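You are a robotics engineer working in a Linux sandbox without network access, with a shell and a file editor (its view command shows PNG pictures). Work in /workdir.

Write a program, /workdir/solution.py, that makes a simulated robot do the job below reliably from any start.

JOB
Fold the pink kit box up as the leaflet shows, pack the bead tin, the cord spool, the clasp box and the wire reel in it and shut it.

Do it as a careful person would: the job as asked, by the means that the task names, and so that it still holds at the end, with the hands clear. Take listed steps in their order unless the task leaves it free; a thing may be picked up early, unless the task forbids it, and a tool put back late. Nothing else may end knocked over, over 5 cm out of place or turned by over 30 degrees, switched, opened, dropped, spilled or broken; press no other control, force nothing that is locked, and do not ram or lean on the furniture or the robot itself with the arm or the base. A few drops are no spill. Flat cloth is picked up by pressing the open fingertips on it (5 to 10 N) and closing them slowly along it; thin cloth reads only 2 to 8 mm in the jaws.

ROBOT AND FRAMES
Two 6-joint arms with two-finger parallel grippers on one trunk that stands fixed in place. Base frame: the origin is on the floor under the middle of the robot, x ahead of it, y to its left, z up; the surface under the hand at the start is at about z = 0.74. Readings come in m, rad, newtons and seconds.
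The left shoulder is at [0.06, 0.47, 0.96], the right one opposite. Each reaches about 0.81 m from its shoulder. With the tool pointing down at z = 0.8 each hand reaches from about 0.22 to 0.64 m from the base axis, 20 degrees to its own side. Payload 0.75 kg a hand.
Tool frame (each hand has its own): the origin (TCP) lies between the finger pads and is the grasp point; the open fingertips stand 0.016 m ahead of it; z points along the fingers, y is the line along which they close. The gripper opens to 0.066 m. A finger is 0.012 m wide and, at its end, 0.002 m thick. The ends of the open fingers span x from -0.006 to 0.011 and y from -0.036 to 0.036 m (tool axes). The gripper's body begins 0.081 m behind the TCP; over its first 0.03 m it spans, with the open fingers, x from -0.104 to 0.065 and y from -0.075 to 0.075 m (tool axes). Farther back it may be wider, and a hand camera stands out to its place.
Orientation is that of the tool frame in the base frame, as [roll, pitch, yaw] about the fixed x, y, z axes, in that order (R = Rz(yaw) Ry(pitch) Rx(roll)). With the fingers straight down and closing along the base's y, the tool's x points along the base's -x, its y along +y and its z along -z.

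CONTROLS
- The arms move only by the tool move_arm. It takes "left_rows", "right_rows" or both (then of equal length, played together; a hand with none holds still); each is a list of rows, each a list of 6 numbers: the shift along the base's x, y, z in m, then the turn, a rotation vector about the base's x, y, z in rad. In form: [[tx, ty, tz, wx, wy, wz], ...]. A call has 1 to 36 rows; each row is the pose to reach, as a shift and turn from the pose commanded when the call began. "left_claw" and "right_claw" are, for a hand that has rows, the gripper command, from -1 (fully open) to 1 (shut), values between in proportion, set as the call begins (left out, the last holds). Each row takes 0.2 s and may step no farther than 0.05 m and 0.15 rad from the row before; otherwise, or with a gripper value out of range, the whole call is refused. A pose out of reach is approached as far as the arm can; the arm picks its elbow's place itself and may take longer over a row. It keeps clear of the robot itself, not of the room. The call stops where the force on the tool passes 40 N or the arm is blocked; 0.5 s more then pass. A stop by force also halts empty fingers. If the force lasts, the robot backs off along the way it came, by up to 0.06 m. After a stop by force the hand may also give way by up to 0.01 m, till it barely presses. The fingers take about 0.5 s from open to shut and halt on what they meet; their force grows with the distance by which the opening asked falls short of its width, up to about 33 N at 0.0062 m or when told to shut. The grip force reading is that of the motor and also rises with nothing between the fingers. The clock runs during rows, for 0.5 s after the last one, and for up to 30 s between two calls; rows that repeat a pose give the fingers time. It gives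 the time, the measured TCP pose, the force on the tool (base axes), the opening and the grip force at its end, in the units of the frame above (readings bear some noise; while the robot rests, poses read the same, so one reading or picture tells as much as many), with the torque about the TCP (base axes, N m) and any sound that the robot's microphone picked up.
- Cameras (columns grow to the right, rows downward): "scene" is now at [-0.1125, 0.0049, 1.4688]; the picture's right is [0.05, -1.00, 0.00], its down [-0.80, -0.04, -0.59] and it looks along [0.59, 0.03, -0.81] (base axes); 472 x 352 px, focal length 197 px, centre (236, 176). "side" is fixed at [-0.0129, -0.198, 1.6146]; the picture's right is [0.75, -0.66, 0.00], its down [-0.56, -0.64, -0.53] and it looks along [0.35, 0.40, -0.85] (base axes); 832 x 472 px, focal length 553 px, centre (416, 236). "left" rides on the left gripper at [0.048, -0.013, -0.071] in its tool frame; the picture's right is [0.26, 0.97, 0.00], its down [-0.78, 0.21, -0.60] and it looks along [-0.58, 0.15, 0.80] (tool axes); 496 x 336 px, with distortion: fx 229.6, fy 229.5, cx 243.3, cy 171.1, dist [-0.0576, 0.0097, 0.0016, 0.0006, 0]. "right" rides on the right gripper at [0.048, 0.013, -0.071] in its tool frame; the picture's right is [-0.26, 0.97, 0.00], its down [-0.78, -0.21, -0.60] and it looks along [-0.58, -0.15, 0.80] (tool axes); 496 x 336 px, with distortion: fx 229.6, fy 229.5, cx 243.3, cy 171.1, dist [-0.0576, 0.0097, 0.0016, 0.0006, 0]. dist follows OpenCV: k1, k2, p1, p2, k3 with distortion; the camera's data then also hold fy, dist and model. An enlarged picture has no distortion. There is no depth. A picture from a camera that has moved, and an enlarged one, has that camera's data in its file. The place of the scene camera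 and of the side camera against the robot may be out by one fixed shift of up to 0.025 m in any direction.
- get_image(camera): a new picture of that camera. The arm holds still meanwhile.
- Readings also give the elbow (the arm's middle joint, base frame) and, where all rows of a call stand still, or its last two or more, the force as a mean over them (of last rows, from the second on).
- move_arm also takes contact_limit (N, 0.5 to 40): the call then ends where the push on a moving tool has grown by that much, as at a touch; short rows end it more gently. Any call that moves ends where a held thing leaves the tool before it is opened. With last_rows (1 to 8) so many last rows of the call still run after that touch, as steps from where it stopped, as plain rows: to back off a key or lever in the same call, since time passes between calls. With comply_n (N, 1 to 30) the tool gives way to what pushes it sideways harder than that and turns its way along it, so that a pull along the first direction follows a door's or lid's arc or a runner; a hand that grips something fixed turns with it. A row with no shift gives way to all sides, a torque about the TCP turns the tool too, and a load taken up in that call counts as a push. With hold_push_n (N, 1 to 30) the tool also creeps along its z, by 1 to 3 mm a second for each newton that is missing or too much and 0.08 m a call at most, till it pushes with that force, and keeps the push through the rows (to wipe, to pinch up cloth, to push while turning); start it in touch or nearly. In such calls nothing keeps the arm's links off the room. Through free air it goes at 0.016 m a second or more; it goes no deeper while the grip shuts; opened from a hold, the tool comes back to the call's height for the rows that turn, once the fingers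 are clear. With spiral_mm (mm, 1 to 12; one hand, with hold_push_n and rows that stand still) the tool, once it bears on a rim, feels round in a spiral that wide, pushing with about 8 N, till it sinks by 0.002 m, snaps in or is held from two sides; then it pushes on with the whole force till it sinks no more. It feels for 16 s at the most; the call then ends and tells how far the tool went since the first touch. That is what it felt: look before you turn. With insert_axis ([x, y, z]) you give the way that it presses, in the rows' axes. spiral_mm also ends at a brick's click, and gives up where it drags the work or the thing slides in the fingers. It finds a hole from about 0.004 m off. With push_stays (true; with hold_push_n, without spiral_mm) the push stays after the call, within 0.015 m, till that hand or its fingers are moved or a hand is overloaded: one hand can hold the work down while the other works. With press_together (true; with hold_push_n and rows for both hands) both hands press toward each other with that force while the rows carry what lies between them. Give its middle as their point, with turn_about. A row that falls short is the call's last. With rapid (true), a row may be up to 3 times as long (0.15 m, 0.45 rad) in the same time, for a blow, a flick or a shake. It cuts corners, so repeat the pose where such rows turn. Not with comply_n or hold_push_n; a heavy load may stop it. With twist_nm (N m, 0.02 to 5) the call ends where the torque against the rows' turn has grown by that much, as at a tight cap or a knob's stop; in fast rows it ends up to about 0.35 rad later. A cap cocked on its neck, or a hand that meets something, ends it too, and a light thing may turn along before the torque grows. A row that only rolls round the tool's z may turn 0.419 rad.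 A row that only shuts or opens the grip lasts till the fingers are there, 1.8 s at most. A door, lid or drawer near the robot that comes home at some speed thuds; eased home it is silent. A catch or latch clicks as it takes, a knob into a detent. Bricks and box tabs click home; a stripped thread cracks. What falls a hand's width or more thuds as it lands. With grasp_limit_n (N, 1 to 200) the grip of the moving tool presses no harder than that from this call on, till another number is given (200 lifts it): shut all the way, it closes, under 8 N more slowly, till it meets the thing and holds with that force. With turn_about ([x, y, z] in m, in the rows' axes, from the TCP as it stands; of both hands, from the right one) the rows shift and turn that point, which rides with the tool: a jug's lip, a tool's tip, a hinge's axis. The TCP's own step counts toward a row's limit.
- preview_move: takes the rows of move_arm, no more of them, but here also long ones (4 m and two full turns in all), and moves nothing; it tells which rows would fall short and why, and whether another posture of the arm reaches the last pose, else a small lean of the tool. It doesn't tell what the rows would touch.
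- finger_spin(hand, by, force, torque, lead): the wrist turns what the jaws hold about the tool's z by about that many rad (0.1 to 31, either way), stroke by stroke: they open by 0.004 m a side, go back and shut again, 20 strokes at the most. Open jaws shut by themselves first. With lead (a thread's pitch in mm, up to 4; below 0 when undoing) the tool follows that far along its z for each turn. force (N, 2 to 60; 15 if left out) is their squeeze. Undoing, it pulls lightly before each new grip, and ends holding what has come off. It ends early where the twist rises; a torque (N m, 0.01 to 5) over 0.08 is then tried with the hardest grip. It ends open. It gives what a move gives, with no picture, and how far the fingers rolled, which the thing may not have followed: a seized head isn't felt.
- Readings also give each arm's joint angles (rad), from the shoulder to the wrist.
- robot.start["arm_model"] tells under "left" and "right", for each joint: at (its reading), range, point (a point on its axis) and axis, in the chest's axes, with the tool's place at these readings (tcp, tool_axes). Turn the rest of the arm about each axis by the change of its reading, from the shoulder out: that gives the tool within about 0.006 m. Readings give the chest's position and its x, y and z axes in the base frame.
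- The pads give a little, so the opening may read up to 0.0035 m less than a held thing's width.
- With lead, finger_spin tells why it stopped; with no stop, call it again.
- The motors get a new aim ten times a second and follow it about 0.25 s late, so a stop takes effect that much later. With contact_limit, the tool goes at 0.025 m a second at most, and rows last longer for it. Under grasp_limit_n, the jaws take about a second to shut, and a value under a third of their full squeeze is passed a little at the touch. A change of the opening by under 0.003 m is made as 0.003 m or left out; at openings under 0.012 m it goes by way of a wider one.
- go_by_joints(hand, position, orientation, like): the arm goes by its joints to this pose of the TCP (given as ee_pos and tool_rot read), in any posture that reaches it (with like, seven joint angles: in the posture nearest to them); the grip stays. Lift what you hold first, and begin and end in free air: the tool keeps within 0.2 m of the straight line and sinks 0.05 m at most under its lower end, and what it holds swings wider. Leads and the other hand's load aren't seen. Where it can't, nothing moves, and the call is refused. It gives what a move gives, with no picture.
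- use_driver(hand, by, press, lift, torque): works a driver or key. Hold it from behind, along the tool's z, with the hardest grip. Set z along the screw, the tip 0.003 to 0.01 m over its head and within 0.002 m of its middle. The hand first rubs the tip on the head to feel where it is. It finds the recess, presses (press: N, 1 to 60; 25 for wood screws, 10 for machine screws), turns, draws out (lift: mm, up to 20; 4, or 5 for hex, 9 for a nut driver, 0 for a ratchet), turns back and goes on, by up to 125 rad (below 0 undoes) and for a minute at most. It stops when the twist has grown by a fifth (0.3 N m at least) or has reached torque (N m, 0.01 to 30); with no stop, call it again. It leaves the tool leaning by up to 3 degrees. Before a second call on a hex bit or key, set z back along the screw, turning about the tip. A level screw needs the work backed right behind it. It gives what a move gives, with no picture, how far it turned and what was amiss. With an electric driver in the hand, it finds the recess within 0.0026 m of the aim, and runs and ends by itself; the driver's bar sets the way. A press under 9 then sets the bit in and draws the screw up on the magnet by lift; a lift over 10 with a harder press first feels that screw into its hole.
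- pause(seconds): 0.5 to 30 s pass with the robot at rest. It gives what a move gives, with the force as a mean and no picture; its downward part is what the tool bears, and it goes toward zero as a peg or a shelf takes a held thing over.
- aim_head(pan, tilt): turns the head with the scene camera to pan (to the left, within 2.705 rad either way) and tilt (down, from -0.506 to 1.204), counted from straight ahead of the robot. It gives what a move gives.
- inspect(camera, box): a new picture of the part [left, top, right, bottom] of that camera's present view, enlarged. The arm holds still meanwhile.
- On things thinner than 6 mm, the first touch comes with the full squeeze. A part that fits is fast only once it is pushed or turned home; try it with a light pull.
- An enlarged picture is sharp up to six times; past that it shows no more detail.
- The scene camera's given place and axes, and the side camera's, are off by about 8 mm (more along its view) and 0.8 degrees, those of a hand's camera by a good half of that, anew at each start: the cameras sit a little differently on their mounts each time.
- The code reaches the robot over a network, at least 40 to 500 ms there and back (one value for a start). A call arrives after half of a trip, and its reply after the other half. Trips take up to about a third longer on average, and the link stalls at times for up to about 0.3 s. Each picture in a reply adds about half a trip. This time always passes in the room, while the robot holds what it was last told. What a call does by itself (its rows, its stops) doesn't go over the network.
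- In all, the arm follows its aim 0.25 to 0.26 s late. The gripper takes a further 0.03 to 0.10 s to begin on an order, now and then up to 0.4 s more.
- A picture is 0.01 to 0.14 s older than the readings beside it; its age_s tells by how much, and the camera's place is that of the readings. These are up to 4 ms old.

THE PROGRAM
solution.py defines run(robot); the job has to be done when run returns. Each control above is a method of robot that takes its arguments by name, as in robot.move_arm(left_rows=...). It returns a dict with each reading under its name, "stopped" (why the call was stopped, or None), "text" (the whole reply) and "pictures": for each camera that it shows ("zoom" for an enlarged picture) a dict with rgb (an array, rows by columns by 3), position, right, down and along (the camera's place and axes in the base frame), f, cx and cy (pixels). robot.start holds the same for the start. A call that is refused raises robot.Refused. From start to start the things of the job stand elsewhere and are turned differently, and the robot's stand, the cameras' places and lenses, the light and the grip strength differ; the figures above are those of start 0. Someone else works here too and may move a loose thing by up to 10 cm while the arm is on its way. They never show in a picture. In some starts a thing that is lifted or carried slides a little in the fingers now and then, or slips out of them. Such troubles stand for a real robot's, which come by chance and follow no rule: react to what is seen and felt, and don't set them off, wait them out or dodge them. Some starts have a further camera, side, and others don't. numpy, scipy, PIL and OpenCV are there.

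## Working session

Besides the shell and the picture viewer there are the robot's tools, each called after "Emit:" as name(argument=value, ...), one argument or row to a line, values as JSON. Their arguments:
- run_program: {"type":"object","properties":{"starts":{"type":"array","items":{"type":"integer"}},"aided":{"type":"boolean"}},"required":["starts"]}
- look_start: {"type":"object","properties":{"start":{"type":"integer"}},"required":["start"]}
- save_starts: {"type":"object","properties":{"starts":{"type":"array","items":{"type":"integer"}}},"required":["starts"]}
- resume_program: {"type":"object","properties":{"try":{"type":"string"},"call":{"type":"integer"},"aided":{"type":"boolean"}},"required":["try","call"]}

Start 0 reads:
t: 0.0
left_ee_pos: [0.4205, 0.2929, 0.9683]
left_tool_rot: [3.134, -0.016, 3.138]
left_ft_force: [-0.2, -0.2, 0.5]
left_ft_torque: [0.03, -0.04, -0.02]
left_finger_gap: 0.066
left_grip_force: 0.2
left_joint angles: [0.457, 0.188, 0.0, 1.635, 0.002, 1.335, 0.452]
left_elbow: [0.1631, 0.4192, 1.243]
right_ee_pos: [0.3347, -0.1121, 1.0344]
right_tool_rot: [-3.123, -0.014, -3.136]
right_ft_force: [-0.4, 0.3, -0.6]
right_ft_torque: [-0.03, 0.02, 0.0]
right_finger_gap: 0.066
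right_grip_force: 0.0
right_joint angles: [0.916, 0.339, 0.0, 1.196, 0.0, 1.63, 0.911]
right_elbow: [0.1552, -0.346, 1.223]
chest position: [0.0001, 0.0, 0.9599]
chest axes: [[1.0, 0.0, 0.0], [0.0, 1.0, 0.0], [0.0, 0.0, 1.0]]
head pan, tilt: [0.051, 0.935]
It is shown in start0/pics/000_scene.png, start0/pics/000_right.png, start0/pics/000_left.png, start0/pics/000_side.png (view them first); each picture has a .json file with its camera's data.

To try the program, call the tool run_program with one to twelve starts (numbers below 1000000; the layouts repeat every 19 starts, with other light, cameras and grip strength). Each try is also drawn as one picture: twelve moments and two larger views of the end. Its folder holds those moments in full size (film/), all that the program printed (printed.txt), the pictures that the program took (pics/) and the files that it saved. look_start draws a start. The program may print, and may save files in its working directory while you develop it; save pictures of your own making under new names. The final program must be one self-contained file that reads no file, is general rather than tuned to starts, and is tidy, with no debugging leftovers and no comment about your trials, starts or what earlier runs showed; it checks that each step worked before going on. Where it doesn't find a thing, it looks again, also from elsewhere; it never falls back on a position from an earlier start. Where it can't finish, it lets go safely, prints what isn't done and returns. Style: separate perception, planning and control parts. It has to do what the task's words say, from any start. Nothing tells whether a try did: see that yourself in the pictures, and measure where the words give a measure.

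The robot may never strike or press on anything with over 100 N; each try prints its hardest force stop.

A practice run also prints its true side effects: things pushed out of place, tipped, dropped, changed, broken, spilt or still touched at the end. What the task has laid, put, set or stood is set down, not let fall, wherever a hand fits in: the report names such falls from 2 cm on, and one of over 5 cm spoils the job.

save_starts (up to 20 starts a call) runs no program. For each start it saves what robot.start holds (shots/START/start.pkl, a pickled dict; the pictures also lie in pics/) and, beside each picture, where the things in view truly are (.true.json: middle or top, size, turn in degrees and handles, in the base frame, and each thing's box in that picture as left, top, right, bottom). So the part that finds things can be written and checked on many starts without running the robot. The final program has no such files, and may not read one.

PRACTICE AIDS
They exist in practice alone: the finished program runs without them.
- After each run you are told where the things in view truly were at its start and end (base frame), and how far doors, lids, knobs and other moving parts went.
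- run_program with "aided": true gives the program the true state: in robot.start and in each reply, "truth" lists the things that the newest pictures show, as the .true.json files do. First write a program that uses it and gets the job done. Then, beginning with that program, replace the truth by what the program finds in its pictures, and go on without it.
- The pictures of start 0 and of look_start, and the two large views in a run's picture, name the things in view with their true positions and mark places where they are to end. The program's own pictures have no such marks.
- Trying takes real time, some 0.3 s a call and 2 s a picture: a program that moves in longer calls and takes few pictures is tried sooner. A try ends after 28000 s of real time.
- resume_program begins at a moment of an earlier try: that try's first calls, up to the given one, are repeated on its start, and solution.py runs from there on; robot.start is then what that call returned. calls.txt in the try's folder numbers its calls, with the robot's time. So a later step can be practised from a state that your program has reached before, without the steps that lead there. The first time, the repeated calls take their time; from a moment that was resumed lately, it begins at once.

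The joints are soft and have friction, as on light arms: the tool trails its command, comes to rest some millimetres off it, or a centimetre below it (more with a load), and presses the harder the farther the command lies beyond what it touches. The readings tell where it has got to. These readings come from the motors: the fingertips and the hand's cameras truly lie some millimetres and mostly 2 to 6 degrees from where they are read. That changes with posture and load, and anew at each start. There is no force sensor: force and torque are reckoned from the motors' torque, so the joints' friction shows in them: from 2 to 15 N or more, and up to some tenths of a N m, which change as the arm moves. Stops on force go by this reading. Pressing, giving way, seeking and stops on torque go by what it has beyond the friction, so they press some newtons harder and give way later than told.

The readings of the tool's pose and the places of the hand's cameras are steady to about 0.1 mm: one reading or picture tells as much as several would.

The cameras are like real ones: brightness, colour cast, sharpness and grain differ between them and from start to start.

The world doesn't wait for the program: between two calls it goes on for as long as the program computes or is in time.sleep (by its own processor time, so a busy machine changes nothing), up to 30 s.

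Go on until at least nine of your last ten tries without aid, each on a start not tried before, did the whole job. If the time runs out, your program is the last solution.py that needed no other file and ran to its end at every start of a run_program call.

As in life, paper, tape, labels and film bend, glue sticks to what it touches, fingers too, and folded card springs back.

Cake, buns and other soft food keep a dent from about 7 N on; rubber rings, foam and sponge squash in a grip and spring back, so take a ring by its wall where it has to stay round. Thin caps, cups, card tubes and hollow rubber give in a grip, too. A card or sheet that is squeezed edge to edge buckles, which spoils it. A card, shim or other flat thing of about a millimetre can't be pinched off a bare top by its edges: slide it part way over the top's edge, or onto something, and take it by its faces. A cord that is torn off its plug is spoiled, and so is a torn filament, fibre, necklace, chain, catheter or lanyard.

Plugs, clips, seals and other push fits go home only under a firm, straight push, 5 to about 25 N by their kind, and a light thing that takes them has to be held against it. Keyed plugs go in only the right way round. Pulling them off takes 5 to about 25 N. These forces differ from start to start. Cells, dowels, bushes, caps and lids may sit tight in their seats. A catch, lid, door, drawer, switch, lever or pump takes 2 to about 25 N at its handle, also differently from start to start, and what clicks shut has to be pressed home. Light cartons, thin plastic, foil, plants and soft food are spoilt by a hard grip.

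```bash
cd /workdir; ls -laR . | head -50; cat start0/pics/*.json; nproc; free -g; python3 -c "import cv2, scipy, numpy; print(cv2.__version__, scipy.__version__, numpy.__version__)"
```

```text
.:
total 16
drwxr-xr-x  4 agent agent 4096 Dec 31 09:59 .
drwxr-xr-x 22 root  root  4096 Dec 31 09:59 ..
drwxr-xr-x  2 agent agent 4096 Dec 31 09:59 pics
drwxr-xr-x  3 agent agent 4096 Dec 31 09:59 start0

./pics:
total 8
drwxr-xr-x 2 agent agent 4096 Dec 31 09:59 .
drwxr-xr-x 4 agent agent 4096 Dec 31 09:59 ..

./start0:
total 12
drwxr-xr-x 3 agent agent 4096 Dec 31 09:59 .
drwxr-xr-x 4 agent agent 4096 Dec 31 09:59 ..
drwxr-xr-x 2 agent agent 4096 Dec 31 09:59 pics

./start0/pics:
total 1336
drwxr-xr-x 2 agent agent   4096 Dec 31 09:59 .
drwxr-xr-x 3 agent agent   4096 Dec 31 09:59 ..
-rw-r--r-- 1 agent agent    275 Jan  1  1970 000_left.json
-rw-r--r-- 1 agent agent 255671 Jan  1  1970 000_left.png
-rw-r--r-- 1 agent agent    277 Jan  1  1970 000_right.json
-rw-r--r-- 1 agent agent 225844 Jan  1  1970 000_right.png
-rw-r--r-- 1 agent agent    195 Jan  1  1970 000_scene.json
-rw-r--r-- 1 agent agent 289251 Jan  1  1970 000_scene.png
-rw-r--r-- 1 agent agent    199 Jan  1  1970 000_side.json
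-rw-r--r-- 1 agent agent 562107 Jan  1  1970 000_side.png
{"position": [0.373, 0.2807, 1.0391], "right": [-0.2526, 0.9675, 0.0115], "down": [0.7867, 0.1984, 0.5847], "along": [0.5634, 0.1567, -0.8112], "f": 229.6, "cx": 243.3, "cy": 171.1, "fy": 229.5, "dist": [-0.0576, 0.0097, 0.0016, 0.0006, 0], "model": "radial", "age_s": 0.048}{"position": [0.288, -0.0986, 1.1043], "right": [0.2516, 0.9676, -0.0218], "down": [0.7854, -0.191, 0.5888], "along": [0.5655, -0.1652, -0.8081], "f": 229.6, "cx": 243.3, "cy": 171.1, "fy": 229.5, "dist": [-0.0576, 0.0097, 0.0016, 0.0006, 0], "model": "radial", "age_s": 0.038}{"position": [-0.1125, 0.0049, 1.4688], "right": [0.051, -0.9987, 0.0], "down": [-0.804, -0.041, -0.5932], "along": [0.5925, 0.0302, -0.805], "f": 197.2, "cx": 236.0, "cy": 176.0, "age_s": 0.042}{"position": [-0.0129, -0.198, 1.6146], "right": [0.7537, -0.6572, 0.0], "down": [-0.5587, -0.6407, -0.5266], "along": [0.3461, 0.3969, -0.8501], "f": 553.3, "cx": 416.0, "cy": 236.0, "age_s": 0.043}2
               total        used        free      shared  buff/cache   available
Mem:               3           0           3           0           0           3
Swap:              0           0           0
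4.12.0 1.16.1 2.3.5
```

View /workdir/start0/pics/000_scene.png

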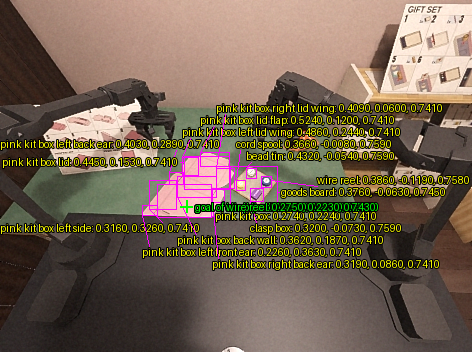

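View /workdir/start0/pics/000_side.png

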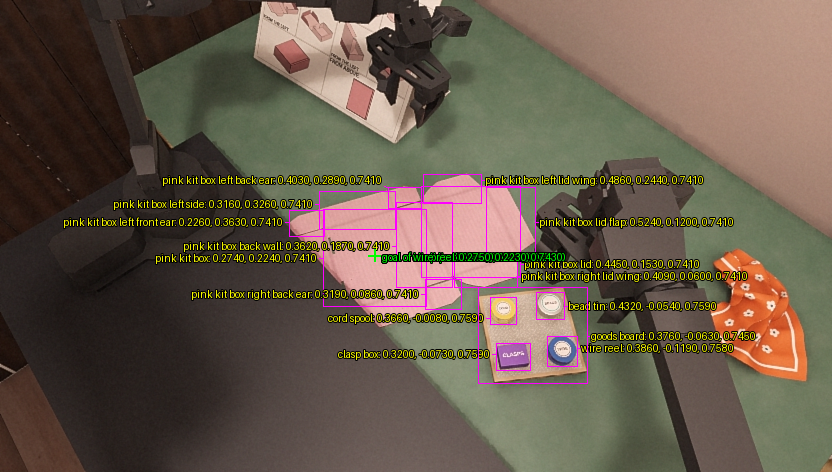

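View /workdir/start0/pics/000_left.png

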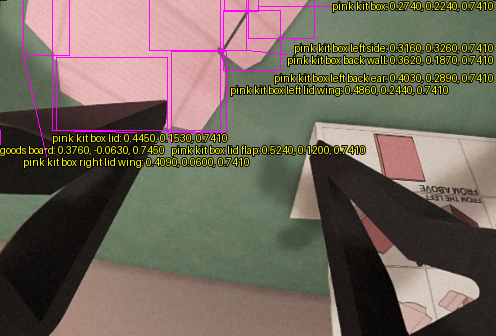

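View /workdir/start0/pics/000_right.png

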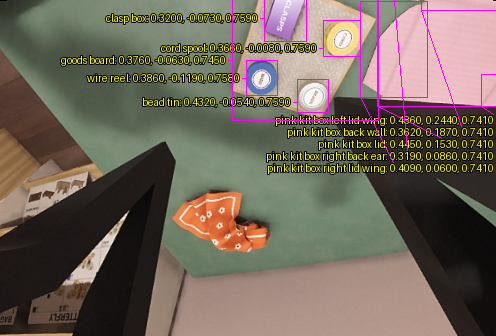

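Emit:
save_starts(
  starts=[0,1,2,3,4,5,6,7,8,9,10,11,12,13,14,15,16,17,18],
)

```text
shots/0: start.pkl, pics/000_scene.true.json, pics/000_right.true.json, pics/000_left.true.json, pics/000_side.true.json
shots/1: start.pkl, pics/000_scene.true.json, pics/000_right.true.json, pics/000_left.true.json, pics/000_side.true.json
shots/2: start.pkl, pics/000_scene.true.json, pics/000_right.true.json, pics/000_left.true.json, pics/000_side.true.json
shots/3: start.pkl, pics/000_scene.true.json, pics/000_right.true.json, pics/000_left.true.json, pics/000_side.true.json
shots/4: start.pkl, pics/000_scene.true.json, pics/000_right.true.json, pics/000_left.true.json, pics/000_side.true.json
shots/5: start.pkl, pics/000_scene.true.json, pics/000_right.true.json, pics/000_left.true.json, pics/000_side.true.json
shots/6: start.pkl, pics/000_scene.true.json, pics/000_right.true.json, pics/000_left.true.json, pics/000_side.true.json
shots/7: start.pkl, pics/000_scene.true.json, pics/000_right.true.json, pics/000_left.true.json, pics/000_side.true.json
shots/8: start.pkl, pics/000_scene.true.json, pics/000_right.true.json, pics/000_left.true.json, pics/000_side.true.json
shots/9: start.pkl, pics/000_scene.true.json, pics/000_right.true.json, pics/000_left.true.json, pics/000_side.true.json
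shots/10: start.pkl, pics/000_scene.true.json, pics/000_right.true.json, pics/000_left.true.json, pics/000_side.true.json
shots/11: start.pkl, pics/000_scene.true.json, pics/000_right.true.json, pics/000_left.true.json, pics/000_side.true.json
shots/12: start.pkl, pics/000_scene.true.json, pics/000_right.true.json, pics/000_left.true.json, pics/000_side.true.json
shots/13: start.pkl, pics/000_scene.true.json, pics/000_right.true.json, pics/000_left.true.json, pics/000_side.true.json
shots/14: start.pkl, pics/000_scene.true.json, pics/000_right.true.json, pics/000_left.true.json, pics/000_side.true.json
shots/15: start.pkl, pics/000_scene.true.json, pics/000_right.true.json, pics/000_left.true.json, pics/000_side.true.json
shots/16: start.pkl, pics/000_scene.true.json, pics/000_right.true.json, pics/000_left.true.json, pics/000_side.true.json
shots/17: start.pkl, pics/000_scene.true.json, pics/000_right.true.json, pics/000_left.true.json, pics/000_side.true.json
shots/18: start.pkl, pics/000_scene.true.json, pics/000_right.true.json, pics/000_left.true.json, pics/000_side.true.json
```

```bash
cd /workdir; ls -R . | head -60
```

```text
.:
pics
shots
start0

./pics:

./shots:
0
1
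10
11
12
13
14
15
16
17
18
2
3
4
5
6
7
8
9

./shots/0:
pics
start.pkl

./shots/0/pics:
000_left.json
000_left.png
000_left.true.json
000_right.json
000_right.png
000_right.true.json
000_scene.json
000_scene.png
000_scene.true.json
000_side.json
000_side.png
000_side.true.json

./shots/1:
pics
start.pkl

./shots/1/pics:
000_left.json
000_left.png
000_left.true.json
000_right.json
000_right.png
000_right.true.json
000_scene.json
000_scene.png
000_scene.true.json
```

```bash
cd /workdir; cat shots/0/pics/000_side.true.json; echo; python3 -c "
import pickle
d=pickle.load(open('shots/0/start.pkl','rb'))
for k,v in d.items():
    if k=='pictures':
        for c,p in v.items(): print(c,{a:(b if a!='rgb' else b.shape) for a,b in p.items()})
    else: print(k,repr(v))
"
```

```text
{"time_s": 0.0, "things": [{"name": "pink kit box", "centre": [0.274, 0.224, 0.741], "size": [0.173, 0.143, 0.003], "yaw": -113.0, "tilt": 0, "foot_top_z": [0.74, 0.743], "box": [323, 209, 426, 306]}, {"name": "bead tin", "centre": [0.432, -0.054, 0.759], "size": [0.044, 0.044, 0.018], "yaw": -35.0, "tilt": 0, "foot_top_z": [0.75, 0.768], "box": [536, 292, 564, 319]}, {"name": "pink kit box inside", "top": [0.275, 0.223, 0.743], "size": [0.146, 0.106], "yaw": -113.0}, {"name": "cord spool", "centre": [0.366, -0.008, 0.759], "size": [0.04, 0.04, 0.018], "yaw": -35.0, "tilt": 0, "foot_top_z": [0.75, 0.768], "box": [490, 297, 516, 324]}, {"name": "clasp box", "centre": [0.32, -0.073, 0.759], "size": [0.046, 0.034, 0.018], "yaw": -35.0, "tilt": 0, "foot_top_z": [0.75, 0.768], "box": [496, 343, 530, 370]}, {"name": "wire reel", "centre": [0.386, -0.119, 0.758], "size": [0.044, 0.044, 0.017], "yaw": -35.0, "tilt": 0, "foot_top_z": [0.75, 0.767], "box": [547, 336, 577, 366]}, {"name": "pink kit box left back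 ear", "centre": [0.403, 0.289, 0.741], "handles": [[0.418, 0.273, 0.741]], "moves": "turns", "axis": [-0.38, -0.92, 0.0], "pivot": [0.379, 0.3, 0.741], "now": 0.0, "shut_open": [90.0, 0.0], "box": [388, 187, 421, 208]}, {"name": "pink kit box left lid wing", "centre": [0.486, 0.244, 0.741], "handles": [[0.501, 0.252, 0.741]], "moves": "turns", "axis": [0.92, -0.38, 0.0], "pivot": [0.476, 0.228, 0.741], "now": 0.0, "shut_open": [90.0, 0.0], "box": [423, 174, 481, 203]}, {"name": "pink kit box left side", "centre": [0.316, 0.326, 0.741], "moves": "turns", "axis": [0.92, -0.38, 0.0], "pivot": [0.307, 0.304, 0.741], "now": 0.0, "shut_open": [90.0, 0.0], "box": [319, 191, 395, 229]}, {"name": "pink kit box back wall", "centre": [0.362, 0.187, 0.741], "moves": "turns", "axis": [-0.38, -0.92, 0.0], "pivot": [0.34, 0.196, 0.741], "now": -0.0, "shut_open": [90.0, 0.0], "box": [396, 202, 452, 287]}, {"name": "pink kit box lid", "centre": [0.445, 0.153, 0.741], "moves": "turns", "axis": [-0.38, -0.92, 0.0], "pivot": [0.383, 0.178, 0.741], "now": -0.0, "shut_open": [90.0, 0.0], "box": [421, 186, 520, 277]}, {"name": "goods board", "centre": [0.376, -0.063, 0.745], "size": [0.15, 0.15, 0.01], "yaw": -35.0, "tilt": 0, "foot_top_z": [0.74, 0.75], "box": [478, 287, 587, 383]}, {"name": "pink kit box lid flap", "centre": [0.524, 0.12, 0.741], "handles": [[0.534, 0.115, 0.741]], "moves": "turns", "axis": [-0.38, -0.92, 0.0], "pivot": [0.506, 0.127, 0.741], "now": 0.0, "shut_open": [90.0, 0.0], "box": [486, 187, 535, 253]}, {"name": "pink kit box left front ear", "centre": [0.226, 0.363, 0.741], "handles": [[0.201, 0.363, 0.741]], "moves": "turns", "axis": [0.38, 0.92, 0.0], "pivot": [0.253, 0.352, 0.741], "now": -0.0, "shut_open": [90.0, 0.0], "box": [289, 210, 324, 236]}, {"name": "pink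 kit box right back ear", "centre": [0.319, 0.086, 0.741], "handles": [[0.339, 0.082, 0.741]], "moves": "turns", "axis": [-0.38, -0.92, 0.0], "pivot": [0.294, 0.096, 0.741], "now": 0.0, "shut_open": [90.0, 0.0], "box": [425, 279, 461, 309]}, {"name": "pink kit box right lid wing", "centre": [0.409, 0.06, 0.741], "handles": [[0.414, 0.043, 0.741]], "moves": "turns", "axis": [-0.92, 0.38, 0.0], "pivot": [0.413, 0.077, 0.741], "now": 0.0, "shut_open": [90.0, 0.0], "box": [454, 256, 517, 287]}]}
stopped None
text 't: 0.0\nleft_ee_pos: [0.4205, 0.2929, 0.9683]\nleft_tool_rot: [3.134, -0.016, 3.138]\nleft_ft_force: [-0.2, -0.2, 0.5]\nleft_ft_torque: [0.03, -0.04, -0.02]\nleft_finger_gap: 0.066\nleft_grip_force: 0.2\nleft_joint angles: [0.457, 0.188, 0.0, 1.635, 0.002, 1.335, 0.452]\nleft_elbow: [0.1631, 0.4192, 1.243]\nright_ee_pos: [0.3347, -0.1121, 1.0344]\nright_tool_rot: [-3.123, -0.014, -3.136]\nright_ft_force: [-0.4, 0.3, -0.6]\nright_ft_torque: [-0.03, 0.02, 0.0]\nright_finger_gap: 0.066\nright_grip_force: 0.0\nright_joint angles: [0.916, 0.339, 0.0, 1.196, 0.0, 1.63, 0.911]\nright_elbow: [0.1552, -0.346, 1.223]\nchest position: [0.0001, 0.0, 0.9599]\nchest axes: [[1.0, 0.0, 0.0], [0.0, 1.0, 0.0], [0.0, 0.0, 1.0]]\nhead pan, tilt: [0.051, 0.935]'
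t 0.0
left_ee_pos [0.4205, 0.2929, 0.9683]
left_tool_rot [3.134, -0.016, 3.138]
left_ft_force [-0.2, -0.2, 0.5]
left_ft_torque [0.03, -0.04, -0.02]
left_finger_gap 0.066
left_grip_force 0.2
left_joint angles [0.457, 0.188, 0.0, 1.635, 0.002, 1.335, 0.452]
left_elbow [0.1631, 0.4192, 1.243]
right_ee_pos [0.3347, -0.1121, 1.0344]
right_tool_rot [-3.123, -0.014, -3.136]
right_ft_force [-0.4, 0.3, -0.6]
right_ft_torque [-0.03, 0.02, 0.0]
right_finger_gap 0.066
right_grip_force 0.0
right_joint angles [0.916, 0.339, 0.0, 1.196, 0.0, 1.63, 0.911]
right_elbow [0.1552, -0.346, 1.223]
chest position [0.0001, 0.0, 0.9599]
chest axes [[1.0, 0.0, 0.0], [0.0, 1.0, 0.0], [0.0, 0.0, 1.0]]
head pan, tilt [0.051, 0.935]
scene {'position': array([-0.1125,  0.0049,  1.4688]), 'right': array([ 0.051 , -0.9987,  0.    ]), 'down': array([-0.804 , -0.041 , -0.5932]), 'along': array([ 0.5925,  0.0302, -0.805 ]), 'f': 197.2, 'cx': 236.0, 'cy': 176.0, 'age_s': 0.042, 'rgb': (352, 472, 3)}
right {'position': array([ 0.288 , -0.0986,  1.1043]), 'right': array([ 0.2516,  0.9676, -0.0218]), 'down': array([ 0.7854, -0.191 ,  0.5888]), 'along': array([ 0.5655, -0.1652, -0.8081]), 'f': 229.6, 'cx': 243.3, 'cy': 171.1, 'fy': 229.5, 'dist': array([-0.0576,  0.0097,  0.0016,  0.0006,  0.    ]), 'model': 'radial', 'age_s': 0.038, 'rgb': (336, 496, 3)}
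left {'position': array([0.373 , 0.2807, 1.0391]), 'right': array([-0.2526,  0.9675,  0.0115]), 'down': array([0.7867, 0.1984, 0.5847]), 'along': array([ 0.5634,  0.1567, -0.8112]), 'f': 229.6, 'cx': 243.3, 'cy': 171.1, 'fy': 229.5, 'dist': array([-0.0576,  0.0097,  0.0016,  0.0006,  0.    ]), 'model': 'radial', 'age_s': 0.048, 'rgb': (336, 496, 3)}
side {'position': array([-0.0129, -0.198 ,  1.6146]), 'right': array([ 0.7537, -0.6572,  0.    ]), 'down': array([-0.5587, -0.6407, -0.5266]), 'along': array([ 0.3461,  0.3969, -0.8501]), 'f': 553.3, 'cx': 416.0, 'cy': 236.0, 'age_s': 0.043, 'rgb': (472, 832, 3)}
arm_model {'left': {'at': [0.45658, 0.18919, 0.0, 1.63537, 0.00105, 1.33553, 0.45256], 'range': [[-3.05433, 3.05433], [-1.81514, 1.22173], [0.0, 0.0], [0.03491, 3.10669], [-3.05433, 3.05433], [-1.8326, 2.19911], [-3.05433, 3.05433]], 'point': [[0.06, 0.47, -0.0481], [0.06, 0.47, 0.0], [0.06, 0.47, 0.0], [0.1632, 0.4193, 0.2834], [0.3369, 0.334, 0.2332], [0.4238, 0.2913, 0.2081], [0.422, 0.2921, 0.1034]], 'axis': [[0.0, 0.0, -1.0], [0.4408, 0.8976, 0.0], [0.0, 0.0, 0.0], [0.4408, 0.8976, 0.0], [-0.8689, 0.4267, 0.2511], [0.4406, 0.8977, -0.0011], [0.0171, -0.0072, 0.9998]], 'slides': [False, False, False, False, False, False, False], 'tcp': [0.4205, 0.2928, 0.0084], 'tool_axes': [[-0.9999, 0.0028, 0.0164], [0.0029, 1.0, 0.0072], [-0.0163, 0.0072, -0.9998]]}, 'right': {'at': [0.91595, 0.33912, 0.0, 1.19538, 0.0007, 1.63084, 0.91019], 'range': [[-3.05433, 3.05433], [-1.81514, 1.22173], [0.0, 0.0], [0.03491, 3.10669], [-3.05433, 3.05433], [-1.8326, 2.19911], [-3.05433, 3.05433]], 'point': [[0.06, -0.47, -0.048], [0.06, -0.47, 0.0], [0.06, -0.47, 0.0], [0.155, -0.3463, 0.2631], [0.2767, -0.1878, 0.2703], [0.3376, -0.1085, 0.274], [0.336, -0.1104, 0.1693]], 'axis': [[0.0,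 0.0, 1.0], [-0.7931, 0.609, 0.0], [0.0, 0.0, 0.0], [-0.7931, 0.609, 0.0], [0.6086, 0.7926, 0.0363], [-0.7932, 0.609, 0.0006], [-0.0149, -0.0184, -0.9997]], 'slides': [False, False, False, False, False, False, False], 'tcp': [0.3347, -0.1122, 0.0743], 'tool_axes': [[-0.9999, -0.0049, 0.0142], [-0.0051, 0.9998, -0.0184], [-0.0141, -0.0184, -0.9997]]}}
```

View /workdir/shots/0/pics/000_side.png

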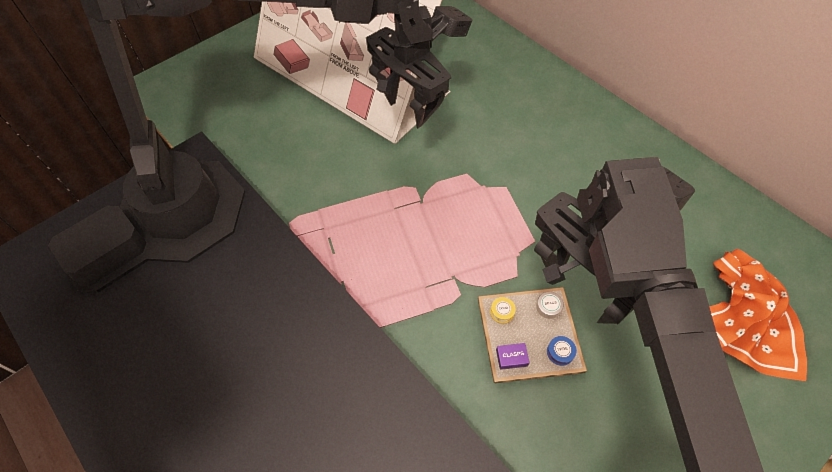

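```bash
cd /workdir; mkdir -p dev; cat > dev/summ.py <<'E'
import json,glob,pickle
for s in range(19):
    th={}
    for f in glob.glob(f'shots/{s}/pics/*.true.json'):
        for t in json.load(open(f))['things']: th[t['name']]=t
    d=pickle.load(open(f'shots/{s}/start.pkl','rb'))
    b=th.get('pink kit box',{})
    print(s,b.get('centre'),b.get('size'),b.get('yaw'),th.get('pink kit box inside',{}).get('size'),'board',th['goods board']['centre'],th['goods board']['yaw'],list(d['pictures']),d['chest position'], d['head pan, tilt'])
    print('    ',[(n,th[n]['size']) for n in ('bead tin','cord spool','clasp box','wire reel') if n in th],[n for n in th if not n.startswith('pink') and n not in('bead tin','cord spool','clasp box','wire reel','goods board')])
E
python3 dev/summ.py
python3 -c "
from PIL import Image
W=Image.new('RGB',(472*4,352*3))
for s in range(12):
    W.paste(Image.open(f'shots/{s}/pics/000_scene.png'),((s%4)*472,(s//4)*352))
W.save('dev/m.png')"
```

```text
0 [0.274, 0.224, 0.741] [0.173, 0.143, 0.003] -113.0 [0.146, 0.106] board [0.376, -0.063, 0.745] -35.0 ['scene', 'right', 'left', 'side'] [0.0001, 0.0, 0.9599] [0.051, 0.935]
     [('bead tin', [0.044, 0.044, 0.018]), ('cord spool', [0.04, 0.04, 0.018]), ('clasp box', [0.046, 0.034, 0.018]), ('wire reel', [0.044, 0.044, 0.017])] []
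1 [0.273, 0.038, 0.741] [0.173, 0.143, 0.003] -82.0 [0.146, 0.106] board [0.332, -0.218, 0.745] -139.0 ['scene', 'right', 'left', 'side'] [0.0, 0.0, 0.9598] [-0.037, 1.201]
     [('bead tin', [0.044, 0.044, 0.018]), ('cord spool', [0.04, 0.04, 0.018]), ('clasp box', [0.046, 0.034, 0.018]), ('wire reel', [0.044, 0.044, 0.017])] []
2 [0.364, 0.168, 0.741] [0.173, 0.143, 0.003] -76.0 [0.146, 0.106] board [0.328, -0.099, 0.745] 61.0 ['scene', 'right', 'left', 'side'] [0.0001, 0.0, 0.96] [0.33, 1.124]
     [('bead tin', [0.044, 0.044, 0.018]), ('cord spool', [0.04, 0.04, 0.018]), ('clasp box', [0.046, 0.034, 0.018]), ('wire reel', [0.044, 0.044, 0.017])] []
3 [0.369, 0.145, 0.741] [0.173, 0.143, 0.003] -68.0 [0.146, 0.106] board [0.37, -0.133, 0.745] -80.0 ['scene', 'right', 'left', 'side'] [-0.0001, 0.0001, 0.96] [0.229, 0.908]
     [('bead tin', [0.044, 0.044, 0.018]), ('cord spool', [0.04, 0.04, 0.018]), ('clasp box', [0.046, 0.034, 0.018]), ('wire reel', [0.044, 0.044, 0.017])] []
4 [0.353, -0.049, 0.741] [0.173, 0.143, 0.003] -80.0 [0.146, 0.106] board [0.457, -0.268, 0.745] -88.0 ['scene', 'right', 'left', 'side'] [-0.0002, 0.0002, 0.96] [0.072, 1.026]
     [('bead tin', [0.044, 0.044, 0.018]), ('cord spool', [0.04, 0.04, 0.018]), ('clasp box', [0.046, 0.034, 0.018]), ('wire reel', [0.044, 0.044, 0.017])] []
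5 [0.332, 0.147, 0.741] [0.173, 0.143, 0.003] -67.0 [0.146, 0.106] board [0.385, -0.082, 0.745] 15.0 ['scene', 'right', 'left', 'side'] [0.0, -0.0001, 0.96] [0.309, 1.012]
     [('bead tin', [0.044, 0.044, 0.018]), ('cord spool', [0.04, 0.04, 0.018]), ('clasp box', [0.046, 0.034, 0.018]), ('wire reel', [0.044, 0.044, 0.017])] []
6 [0.392, 0.145, 0.741] [0.173, 0.143, 0.003] -69.0 [0.146, 0.106] board [0.395, -0.098, 0.745] 126.0 ['scene', 'right', 'left', 'side'] [0.0001, 0.0001, 0.9599] [-0.138, 0.869]
     [('bead tin', [0.044, 0.044, 0.018]), ('cord spool', [0.04, 0.04, 0.018]), ('clasp box', [0.046, 0.034, 0.018]), ('wire reel', [0.044, 0.044, 0.017])] []
7 [0.348, 0.189, 0.741] [0.173, 0.143, 0.003] -125.0 [0.146, 0.106] board [0.338, -0.168, 0.745] -5.0 ['scene', 'right', 'left', 'side'] [-0.0001, -0.0, 0.9603] [0.199, 0.916]
     [('bead tin', [0.044, 0.044, 0.018]), ('cord spool', [0.04, 0.04, 0.018]), ('clasp box', [0.046, 0.034, 0.018]), ('wire reel', [0.044, 0.044, 0.017])] []
8 [0.344, 0.175, 0.741] [0.173, 0.143, 0.003] -97.0 [0.146, 0.106] board [0.424, -0.115, 0.745] -15.0 ['scene', 'right', 'left', 'side'] [0.0001, -0.0001, 0.96] [0.326, 0.82]
     [('bead tin', [0.044, 0.044, 0.018]), ('cord spool', [0.04, 0.04, 0.018]), ('clasp box', [0.046, 0.034, 0.018]), ('wire reel', [0.044, 0.044, 0.017])] []
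9 [0.357, 0.127, 0.741] [0.173, 0.143, 0.003] -85.0 [0.146, 0.106] board [0.391, -0.106, 0.745] 13.0 ['scene', 'right', 'left', 'side'] [0.0, 0.0001, 0.96] [0.122, 1.059]
     [('bead tin', [0.044, 0.044, 0.018]), ('cord spool', [0.04, 0.04, 0.018]), ('clasp box', [0.046, 0.034, 0.018]), ('wire reel', [0.044, 0.044, 0.017])] []
10 [0.28, 0.178, 0.741] [0.173, 0.143, 0.003] -92.0 [0.146, 0.106] board [0.387, -0.05, 0.745] 81.0 ['scene', 'right', 'left', 'side'] [0.0, 0.0, 0.96] [0.349, 0.979]
     [('bead tin', [0.044, 0.044, 0.018]), ('cord spool', [0.04, 0.04, 0.018]), ('clasp box', [0.046, 0.034, 0.018]), ('wire reel', [0.044, 0.044, 0.017])] []
11 [0.321, 0.228, 0.741] [0.173, 0.143, 0.003] -68.0 [0.146, 0.106] board [0.345, -0.113, 0.745] -67.0 ['scene', 'right', 'left', 'side'] [0.0001, 0.0, 0.96] [0.272, 0.983]
     [('bead tin', [0.044, 0.044, 0.018]), ('cord spool', [0.04, 0.04, 0.018]), ('clasp box', [0.046, 0.034, 0.018]), ('wire reel', [0.044, 0.044, 0.017])] []
12 [0.344, 0.076, 0.741] [0.173, 0.143, 0.003] -74.0 [0.146, 0.106] board [0.387, -0.198, 0.745] 10.0 ['scene', 'right', 'left', 'side'] [0.0, -0.0, 0.96] [-0.159, 0.829]
     [('bead tin', [0.044, 0.044, 0.018]), ('cord spool', [0.04, 0.04, 0.018]), ('clasp box', [0.046, 0.034, 0.018]), ('wire reel', [0.044, 0.044, 0.017])] []
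13 [0.322, 0.128, 0.741] [0.173, 0.143, 0.003] -63.0 [0.146, 0.106] board [0.434, -0.155, 0.745] 108.0 ['scene', 'right', 'left', 'side'] [-0.0001, 0.0001, 0.9599] [-0.091, 0.813]
     [('bead tin', [0.044, 0.044, 0.018]), ('cord spool', [0.04, 0.04, 0.018]), ('clasp box', [0.046, 0.034, 0.018]), ('wire reel', [0.044, 0.044, 0.017])] []
14 [0.297, 0.018, 0.741] [0.173, 0.143, 0.003] -119.0 [0.146, 0.106] board [0.401, -0.268, 0.745] 155.0 ['scene', 'right', 'left', 'side'] [-0.0, 0.0001, 0.9598] [-0.232, 1.093]
     [('bead tin', [0.044, 0.044, 0.018]), ('cord spool', [0.04, 0.04, 0.018]), ('clasp box', [0.046, 0.034, 0.018]), ('wire reel', [0.044, 0.044, 0.017])] []
15 [0.296, 0.262, 0.741] [0.173, 0.143, 0.003] -96.0 [0.146, 0.106] board [0.392, -0.08, 0.745] -71.0 ['scene', 'right', 'left', 'side'] [0.0, 0.0002, 0.96] [0.204, 1.075]
     [('bead tin', [0.044, 0.044, 0.018]), ('cord spool', [0.04, 0.04, 0.018]), ('clasp box', [0.046, 0.034, 0.018]), ('wire reel', [0.044, 0.044, 0.017])] []
16 [0.384, 0.142, 0.741] [0.173, 0.143, 0.003] -75.0 [0.146, 0.106] board [0.413, -0.133, 0.745] -128.0 ['scene', 'right', 'left', 'side'] [0.0002, -0.0001, 0.9598] [0.14, 1.023]
     [('bead tin', [0.044, 0.044, 0.018]), ('cord spool', [0.04, 0.04, 0.018]), ('clasp box', [0.046, 0.034, 0.018]), ('wire reel', [0.044, 0.044, 0.017])] []
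17 [0.297, 0.116, 0.741] [0.173, 0.143, 0.003] -114.0 [0.146, 0.106] board [0.37, -0.168, 0.745] 38.0 ['scene', 'right', 'left', 'side'] [0.0001, 0.0001, 0.9602] [0.059, 0.866]
     [('bead tin', [0.044, 0.044, 0.018]), ('cord spool', [0.04, 0.04, 0.018]), ('clasp box', [0.046, 0.034, 0.018]), ('wire reel', [0.044, 0.044, 0.017])] []Traceback (most recent call last):
  File "/workdir/dev/summ.py", line 8, in <module>
    print(s,b.get('centre'),b.get('size'),b.get('yaw'),th.get('pink kit box inside',{}).get('size'),'board',th['goods board']['centre'],th['goods board']['yaw'],list(d['pictures']),d['chest position'], d['head pan, tilt'])
                                                                                                            ~~^^^^^^^^^^^^^^^
KeyError: 'goods board'
```

View /workdir/dev/m.png

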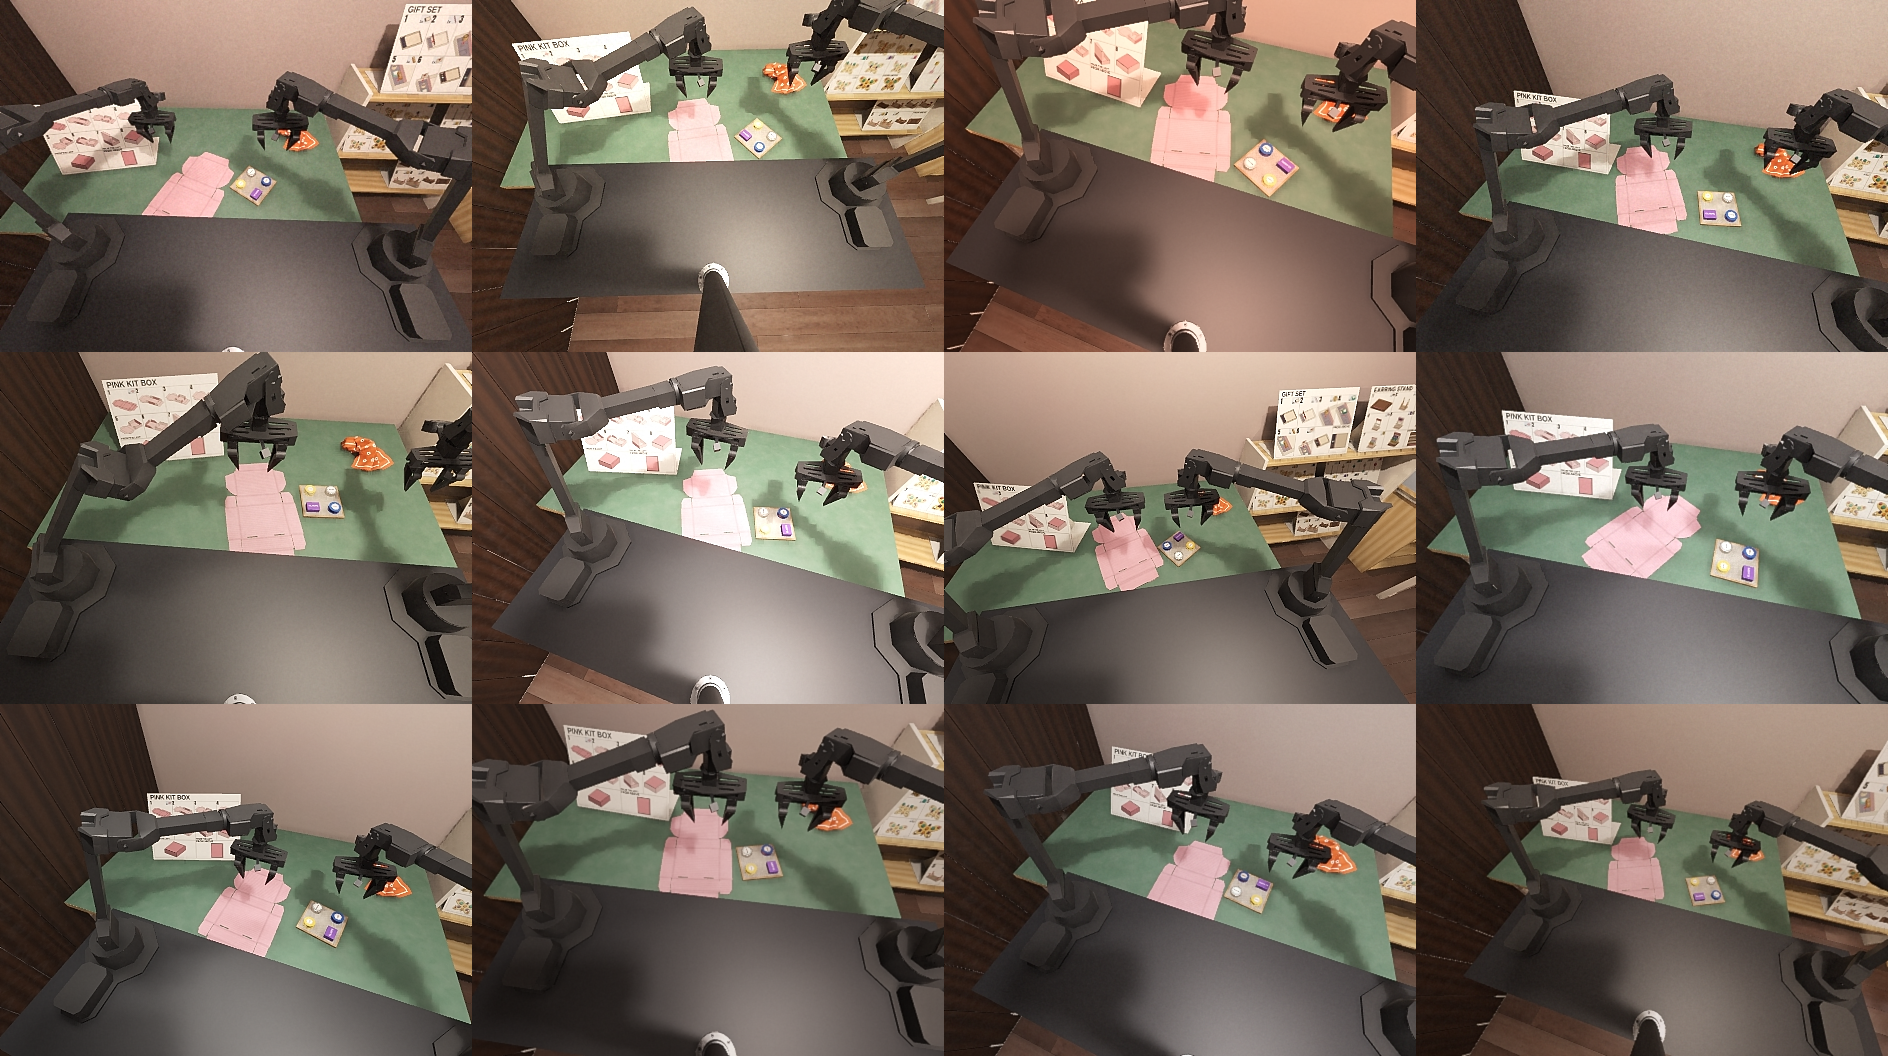

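```bash
cd /workdir; cat shots/6/pics/000_side.true.json | python3 -c "
import json,sys
for t in json.load(sys.stdin)['things']: print(t)"; cat shots/18/pics/*.true.json | head -c 1500; cat > solution.py <<'E'
import numpy as np
def run(robot):
    s=robot.start
    lp=np.array(s['left_ee_pos']); rp=np.array(s['right_ee_pos'])
    dl=np.array([0.25,0.30,1.05])-lp; dr=np.array([0.3,-0.35,1.05])-rp
    n=12
    r=robot.move_arm(left_rows=[list(dl*(i+1)/n)+[0,0,0] for i in range(n)],right_rows=[list(dr*(i+1)/n)+[0,0,0] for i in range(n)])
    print(r['text'], list(r['pictures']))
    dl=np.array([0.0,0.45,0.0])
    r=robot.move_arm(left_rows=[list(dl*(i+1)/n)+[0,0,0] for i in range(n)])
    print(r['text'], list(r['pictures']))
    r=robot.aim_head(pan=0.55,tilt=0.62)
    print(r['text'], list(r['pictures']))
    r=robot.get_image(camera='scene')
    r=robot.inspect(camera='scene',box=[170,120,310,230])
    print(r['text'], {k:(v if k!='rgb' else v.shape) for k,v in r['pictures']['zoom'].items()})
    r=robot.aim_head(pan=0.25,tilt=0.95)
    r=robot.inspect(camera='scene',box=[160,100,320,250])
    print(r['text'], {k:(v if k!='rgb' else v.shape) for k,v in r['pictures']['zoom'].items()})
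    r=robot.get_image(camera='side')
E
```

```text
{'name': 'pink kit box', 'centre': [0.392, 0.145, 0.741], 'size': [0.173, 0.143, 0.003], 'yaw': -69.0, 'tilt': 0, 'foot_top_z': [0.74, 0.743], 'box': [358, 233, 474, 324]}
{'name': 'bead tin', 'centre': [0.339, -0.089, 0.759], 'size': [0.044, 0.044, 0.018], 'yaw': 126.0, 'tilt': 0, 'foot_top_z': [0.75, 0.768], 'box': [270, 330, 304, 362]}
{'name': 'pink kit box inside', 'top': [0.393, 0.145, 0.743], 'size': [0.146, 0.106], 'yaw': -69.0}
{'name': 'cord spool', 'centre': [0.386, -0.154, 0.759], 'size': [0.04, 0.04, 0.018], 'yaw': 126.0, 'tilt': 0, 'foot_top_z': [0.75, 0.768], 'box': [260, 378, 295, 414]}
{'name': 'clasp box', 'centre': [0.451, -0.107, 0.759], 'size': [0.046, 0.034, 0.018], 'yaw': 126.0, 'tilt': 0, 'foot_top_z': [0.75, 0.768], 'box': [326, 376, 357, 415]}
{'name': 'wire reel', 'centre': [0.404, -0.042, 0.758], 'size': [0.044, 0.044, 0.017], 'yaw': 126.0, 'tilt': 0, 'foot_top_z': [0.75, 0.767], 'box': [330, 329, 363, 363]}
{'name': 'pink kit box wall top', 'centre': [0.277, 0.102, 0.741], 'moves': 'turns', 'axis': [-0.35, 0.94, 0.0], 'pivot': [0.281, 0.103, 0.741], 'now': -0.0, 'shut_open': [90.0, 0.0], 'box': [325, 228, 365, 297]}
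{'name': 'pink kit box inner wall', 'centre': [0.253, 0.093, 0.741], 'handles': [[0.239, 0.087, 0.741]], 'moves': 'turns', 'axis': [-0.35, 0.94, 0.0], 'pivot': [0.274, 0.101, 0.741], 'now': 0.0, 'shut_open': [90.0, 0.0], 'box': [298, 225, 361, 296]}
{'name': 'pink kit box front wall', 'centre': [0.303, 0.111, 0.741], 'moves': 'turns', 'axis': [-0.35, 0.94, 0.0], 'pivot': [0.325, 0.12, 0.741], 'now': -0.0, 'shut_open': [90.0, 0.0], 'box': [328, 227, 392, 305]}
{'name': 'pink kit box right front ear', 'centre': [0.339, 0.007, 0.741], 'handles': [[0.316, 0.003, 0.741]], 'moves': 'turns', 'axis': [-0.35, 0.94, 0.0], 'pivot': [0.367, 0.017, 0.741], 'now': -0.0, 'shut_open': [90.0, 0.0], 'box': [314, 298, 359, 327]}
{'name': 'goods board', 'centre': [0.395, -0.098, 0.745], 'size': [0.15, 0.15, 0.01], 'yaw': 126.0, 'tilt': 0, 'foot_top_z': [0.74, 0.75], 'box': [245, 331, 374, 429]}
{'name': 'pink kit box left front ear', 'centre': [0.262, 0.214, 0.741], 'handles': [[0.244, 0.197, 0.741]], 'moves': 'turns', 'axis': [-0.35, 0.94, 0.0], 'pivot': [0.289, 0.224, 0.741], 'now': -0.0, 'shut_open': [90.0, 0.0], 'box': [361, 213, 401, 233]}
{'name': 'pink kit box right side', 'centre': [0.43, 0.041, 0.741], 'moves': 'turns', 'axis': [-0.94, -0.35, 0.0], 'pivot': [0.422, 0.064, 0.741], 'now': 0.0, 'shut_open': [90.0, 0.0], 'box': [349, 304, 450, 348]}
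{'name': 'pink kit box left side', 'centre': [0.353, 0.248, 0.741], 'moves': 'turns', 'axis': [0.94, 0.35, 0.0], 'pivot': [0.361, 0.226, 0.741], 'now': 0.0, 'shut_open': [90.0, 0.0], 'box': [394, 217, 478, 247]}
{'name': 'pink kit box back wall', 'centre': [0.481, 0.178, 0.741], 'moves': 'turns', 'axis': [0.35, -0.94, 0.0], 'pivot': [0.459, 0.17, 0.741], 'now': -0.0, 'shut_open': [90.0, 0.0], 'box': [452, 247, 503, 331]}
{'name': 'pink kit box right back ear', 'centre': [0.519, 0.075, 0.741], 'handles': [[0.536, 0.086, 0.741]], 'moves': 'turns', 'axis': [0.35, -0.94, 0.0], 'pivot': [0.495, 0.065, 0.741], 'now': 0.0, 'shut_open': [90.0, 0.0], 'box': [443, 324, 486, 352]}
{"time_s": 0.0, "things": [{"name": "pink kit box", "centre": [0.343, -0.031, 0.741], "size": [0.173, 0.143, 0.003], "yaw": -59.0, "tilt": 0, "foot_top_z": [0.74, 0.743], "box": [117, 8, 299, 165]}, {"name": "bead tin", "centre": [0.384, -0.364, 0.759], "size": [0.044, 0.044, 0.018], "yaw": -99.0, "tilt": 0, "foot_top_z": [0.75, 0.768]}, {"name": "pink kit box inside", "top": [0.345, -0.031, 0.743], "size": [0.146, 0.106], "yaw": -59.0}, {"name": "cord spool", "centre": [0.396, -0.285, 0.759], "size": [0.04, 0.04, 0.018], "yaw": -99.0, "tilt": 0, "foot_top_z": [0.75, 0.768], "box": [-17, 85, 19, 125]}, {"name": "clasp box", "centre": [0.317, -0.273, 0.759], "size": [0.046, 0.034, 0.018], "yaw": -99.0, "tilt": 0, "foot_top_z": [0.75, 0.768], "box": [-15, 14, 13, 61]}, {"name": "wire reel", "centre": [0.305, -0.352, 0.758], "size": [0.044, 0.044, 0.017], "yaw": -99.0, "tilt": 0, "foot_top_z": [0.75, 0.767]}, {"name": "pink kit box front wall", "centre": [0.261, -0.08, 0.741], "moves": "turns", "axis": [-0.51, 0.86, 0.0], "pivot": [0.282, -0.068, 0.741], "now": -0.0, "shut_open": [90.0, 0.0], "box": [88, -8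, 275, 67]}, {"name": "pink kit box left side", "centre": [0.287, 0.063, 0.741], "moves": "turns", "axis": [0.86, 0.51, 0.0], "pivot": [0.299, 0.043, 0.741], "now": 0.0, "shut_open": [90.0, 0.0], "box": [275, -6, 334, 131]}, {"name": "pink kit box left front ear", "centre": [0.203, 0.013, 0.741], "handles": [[0.189, -0.006, 0.741]], "moves": "turns", "axis": [-0.51, 0.86, 0.0]
```

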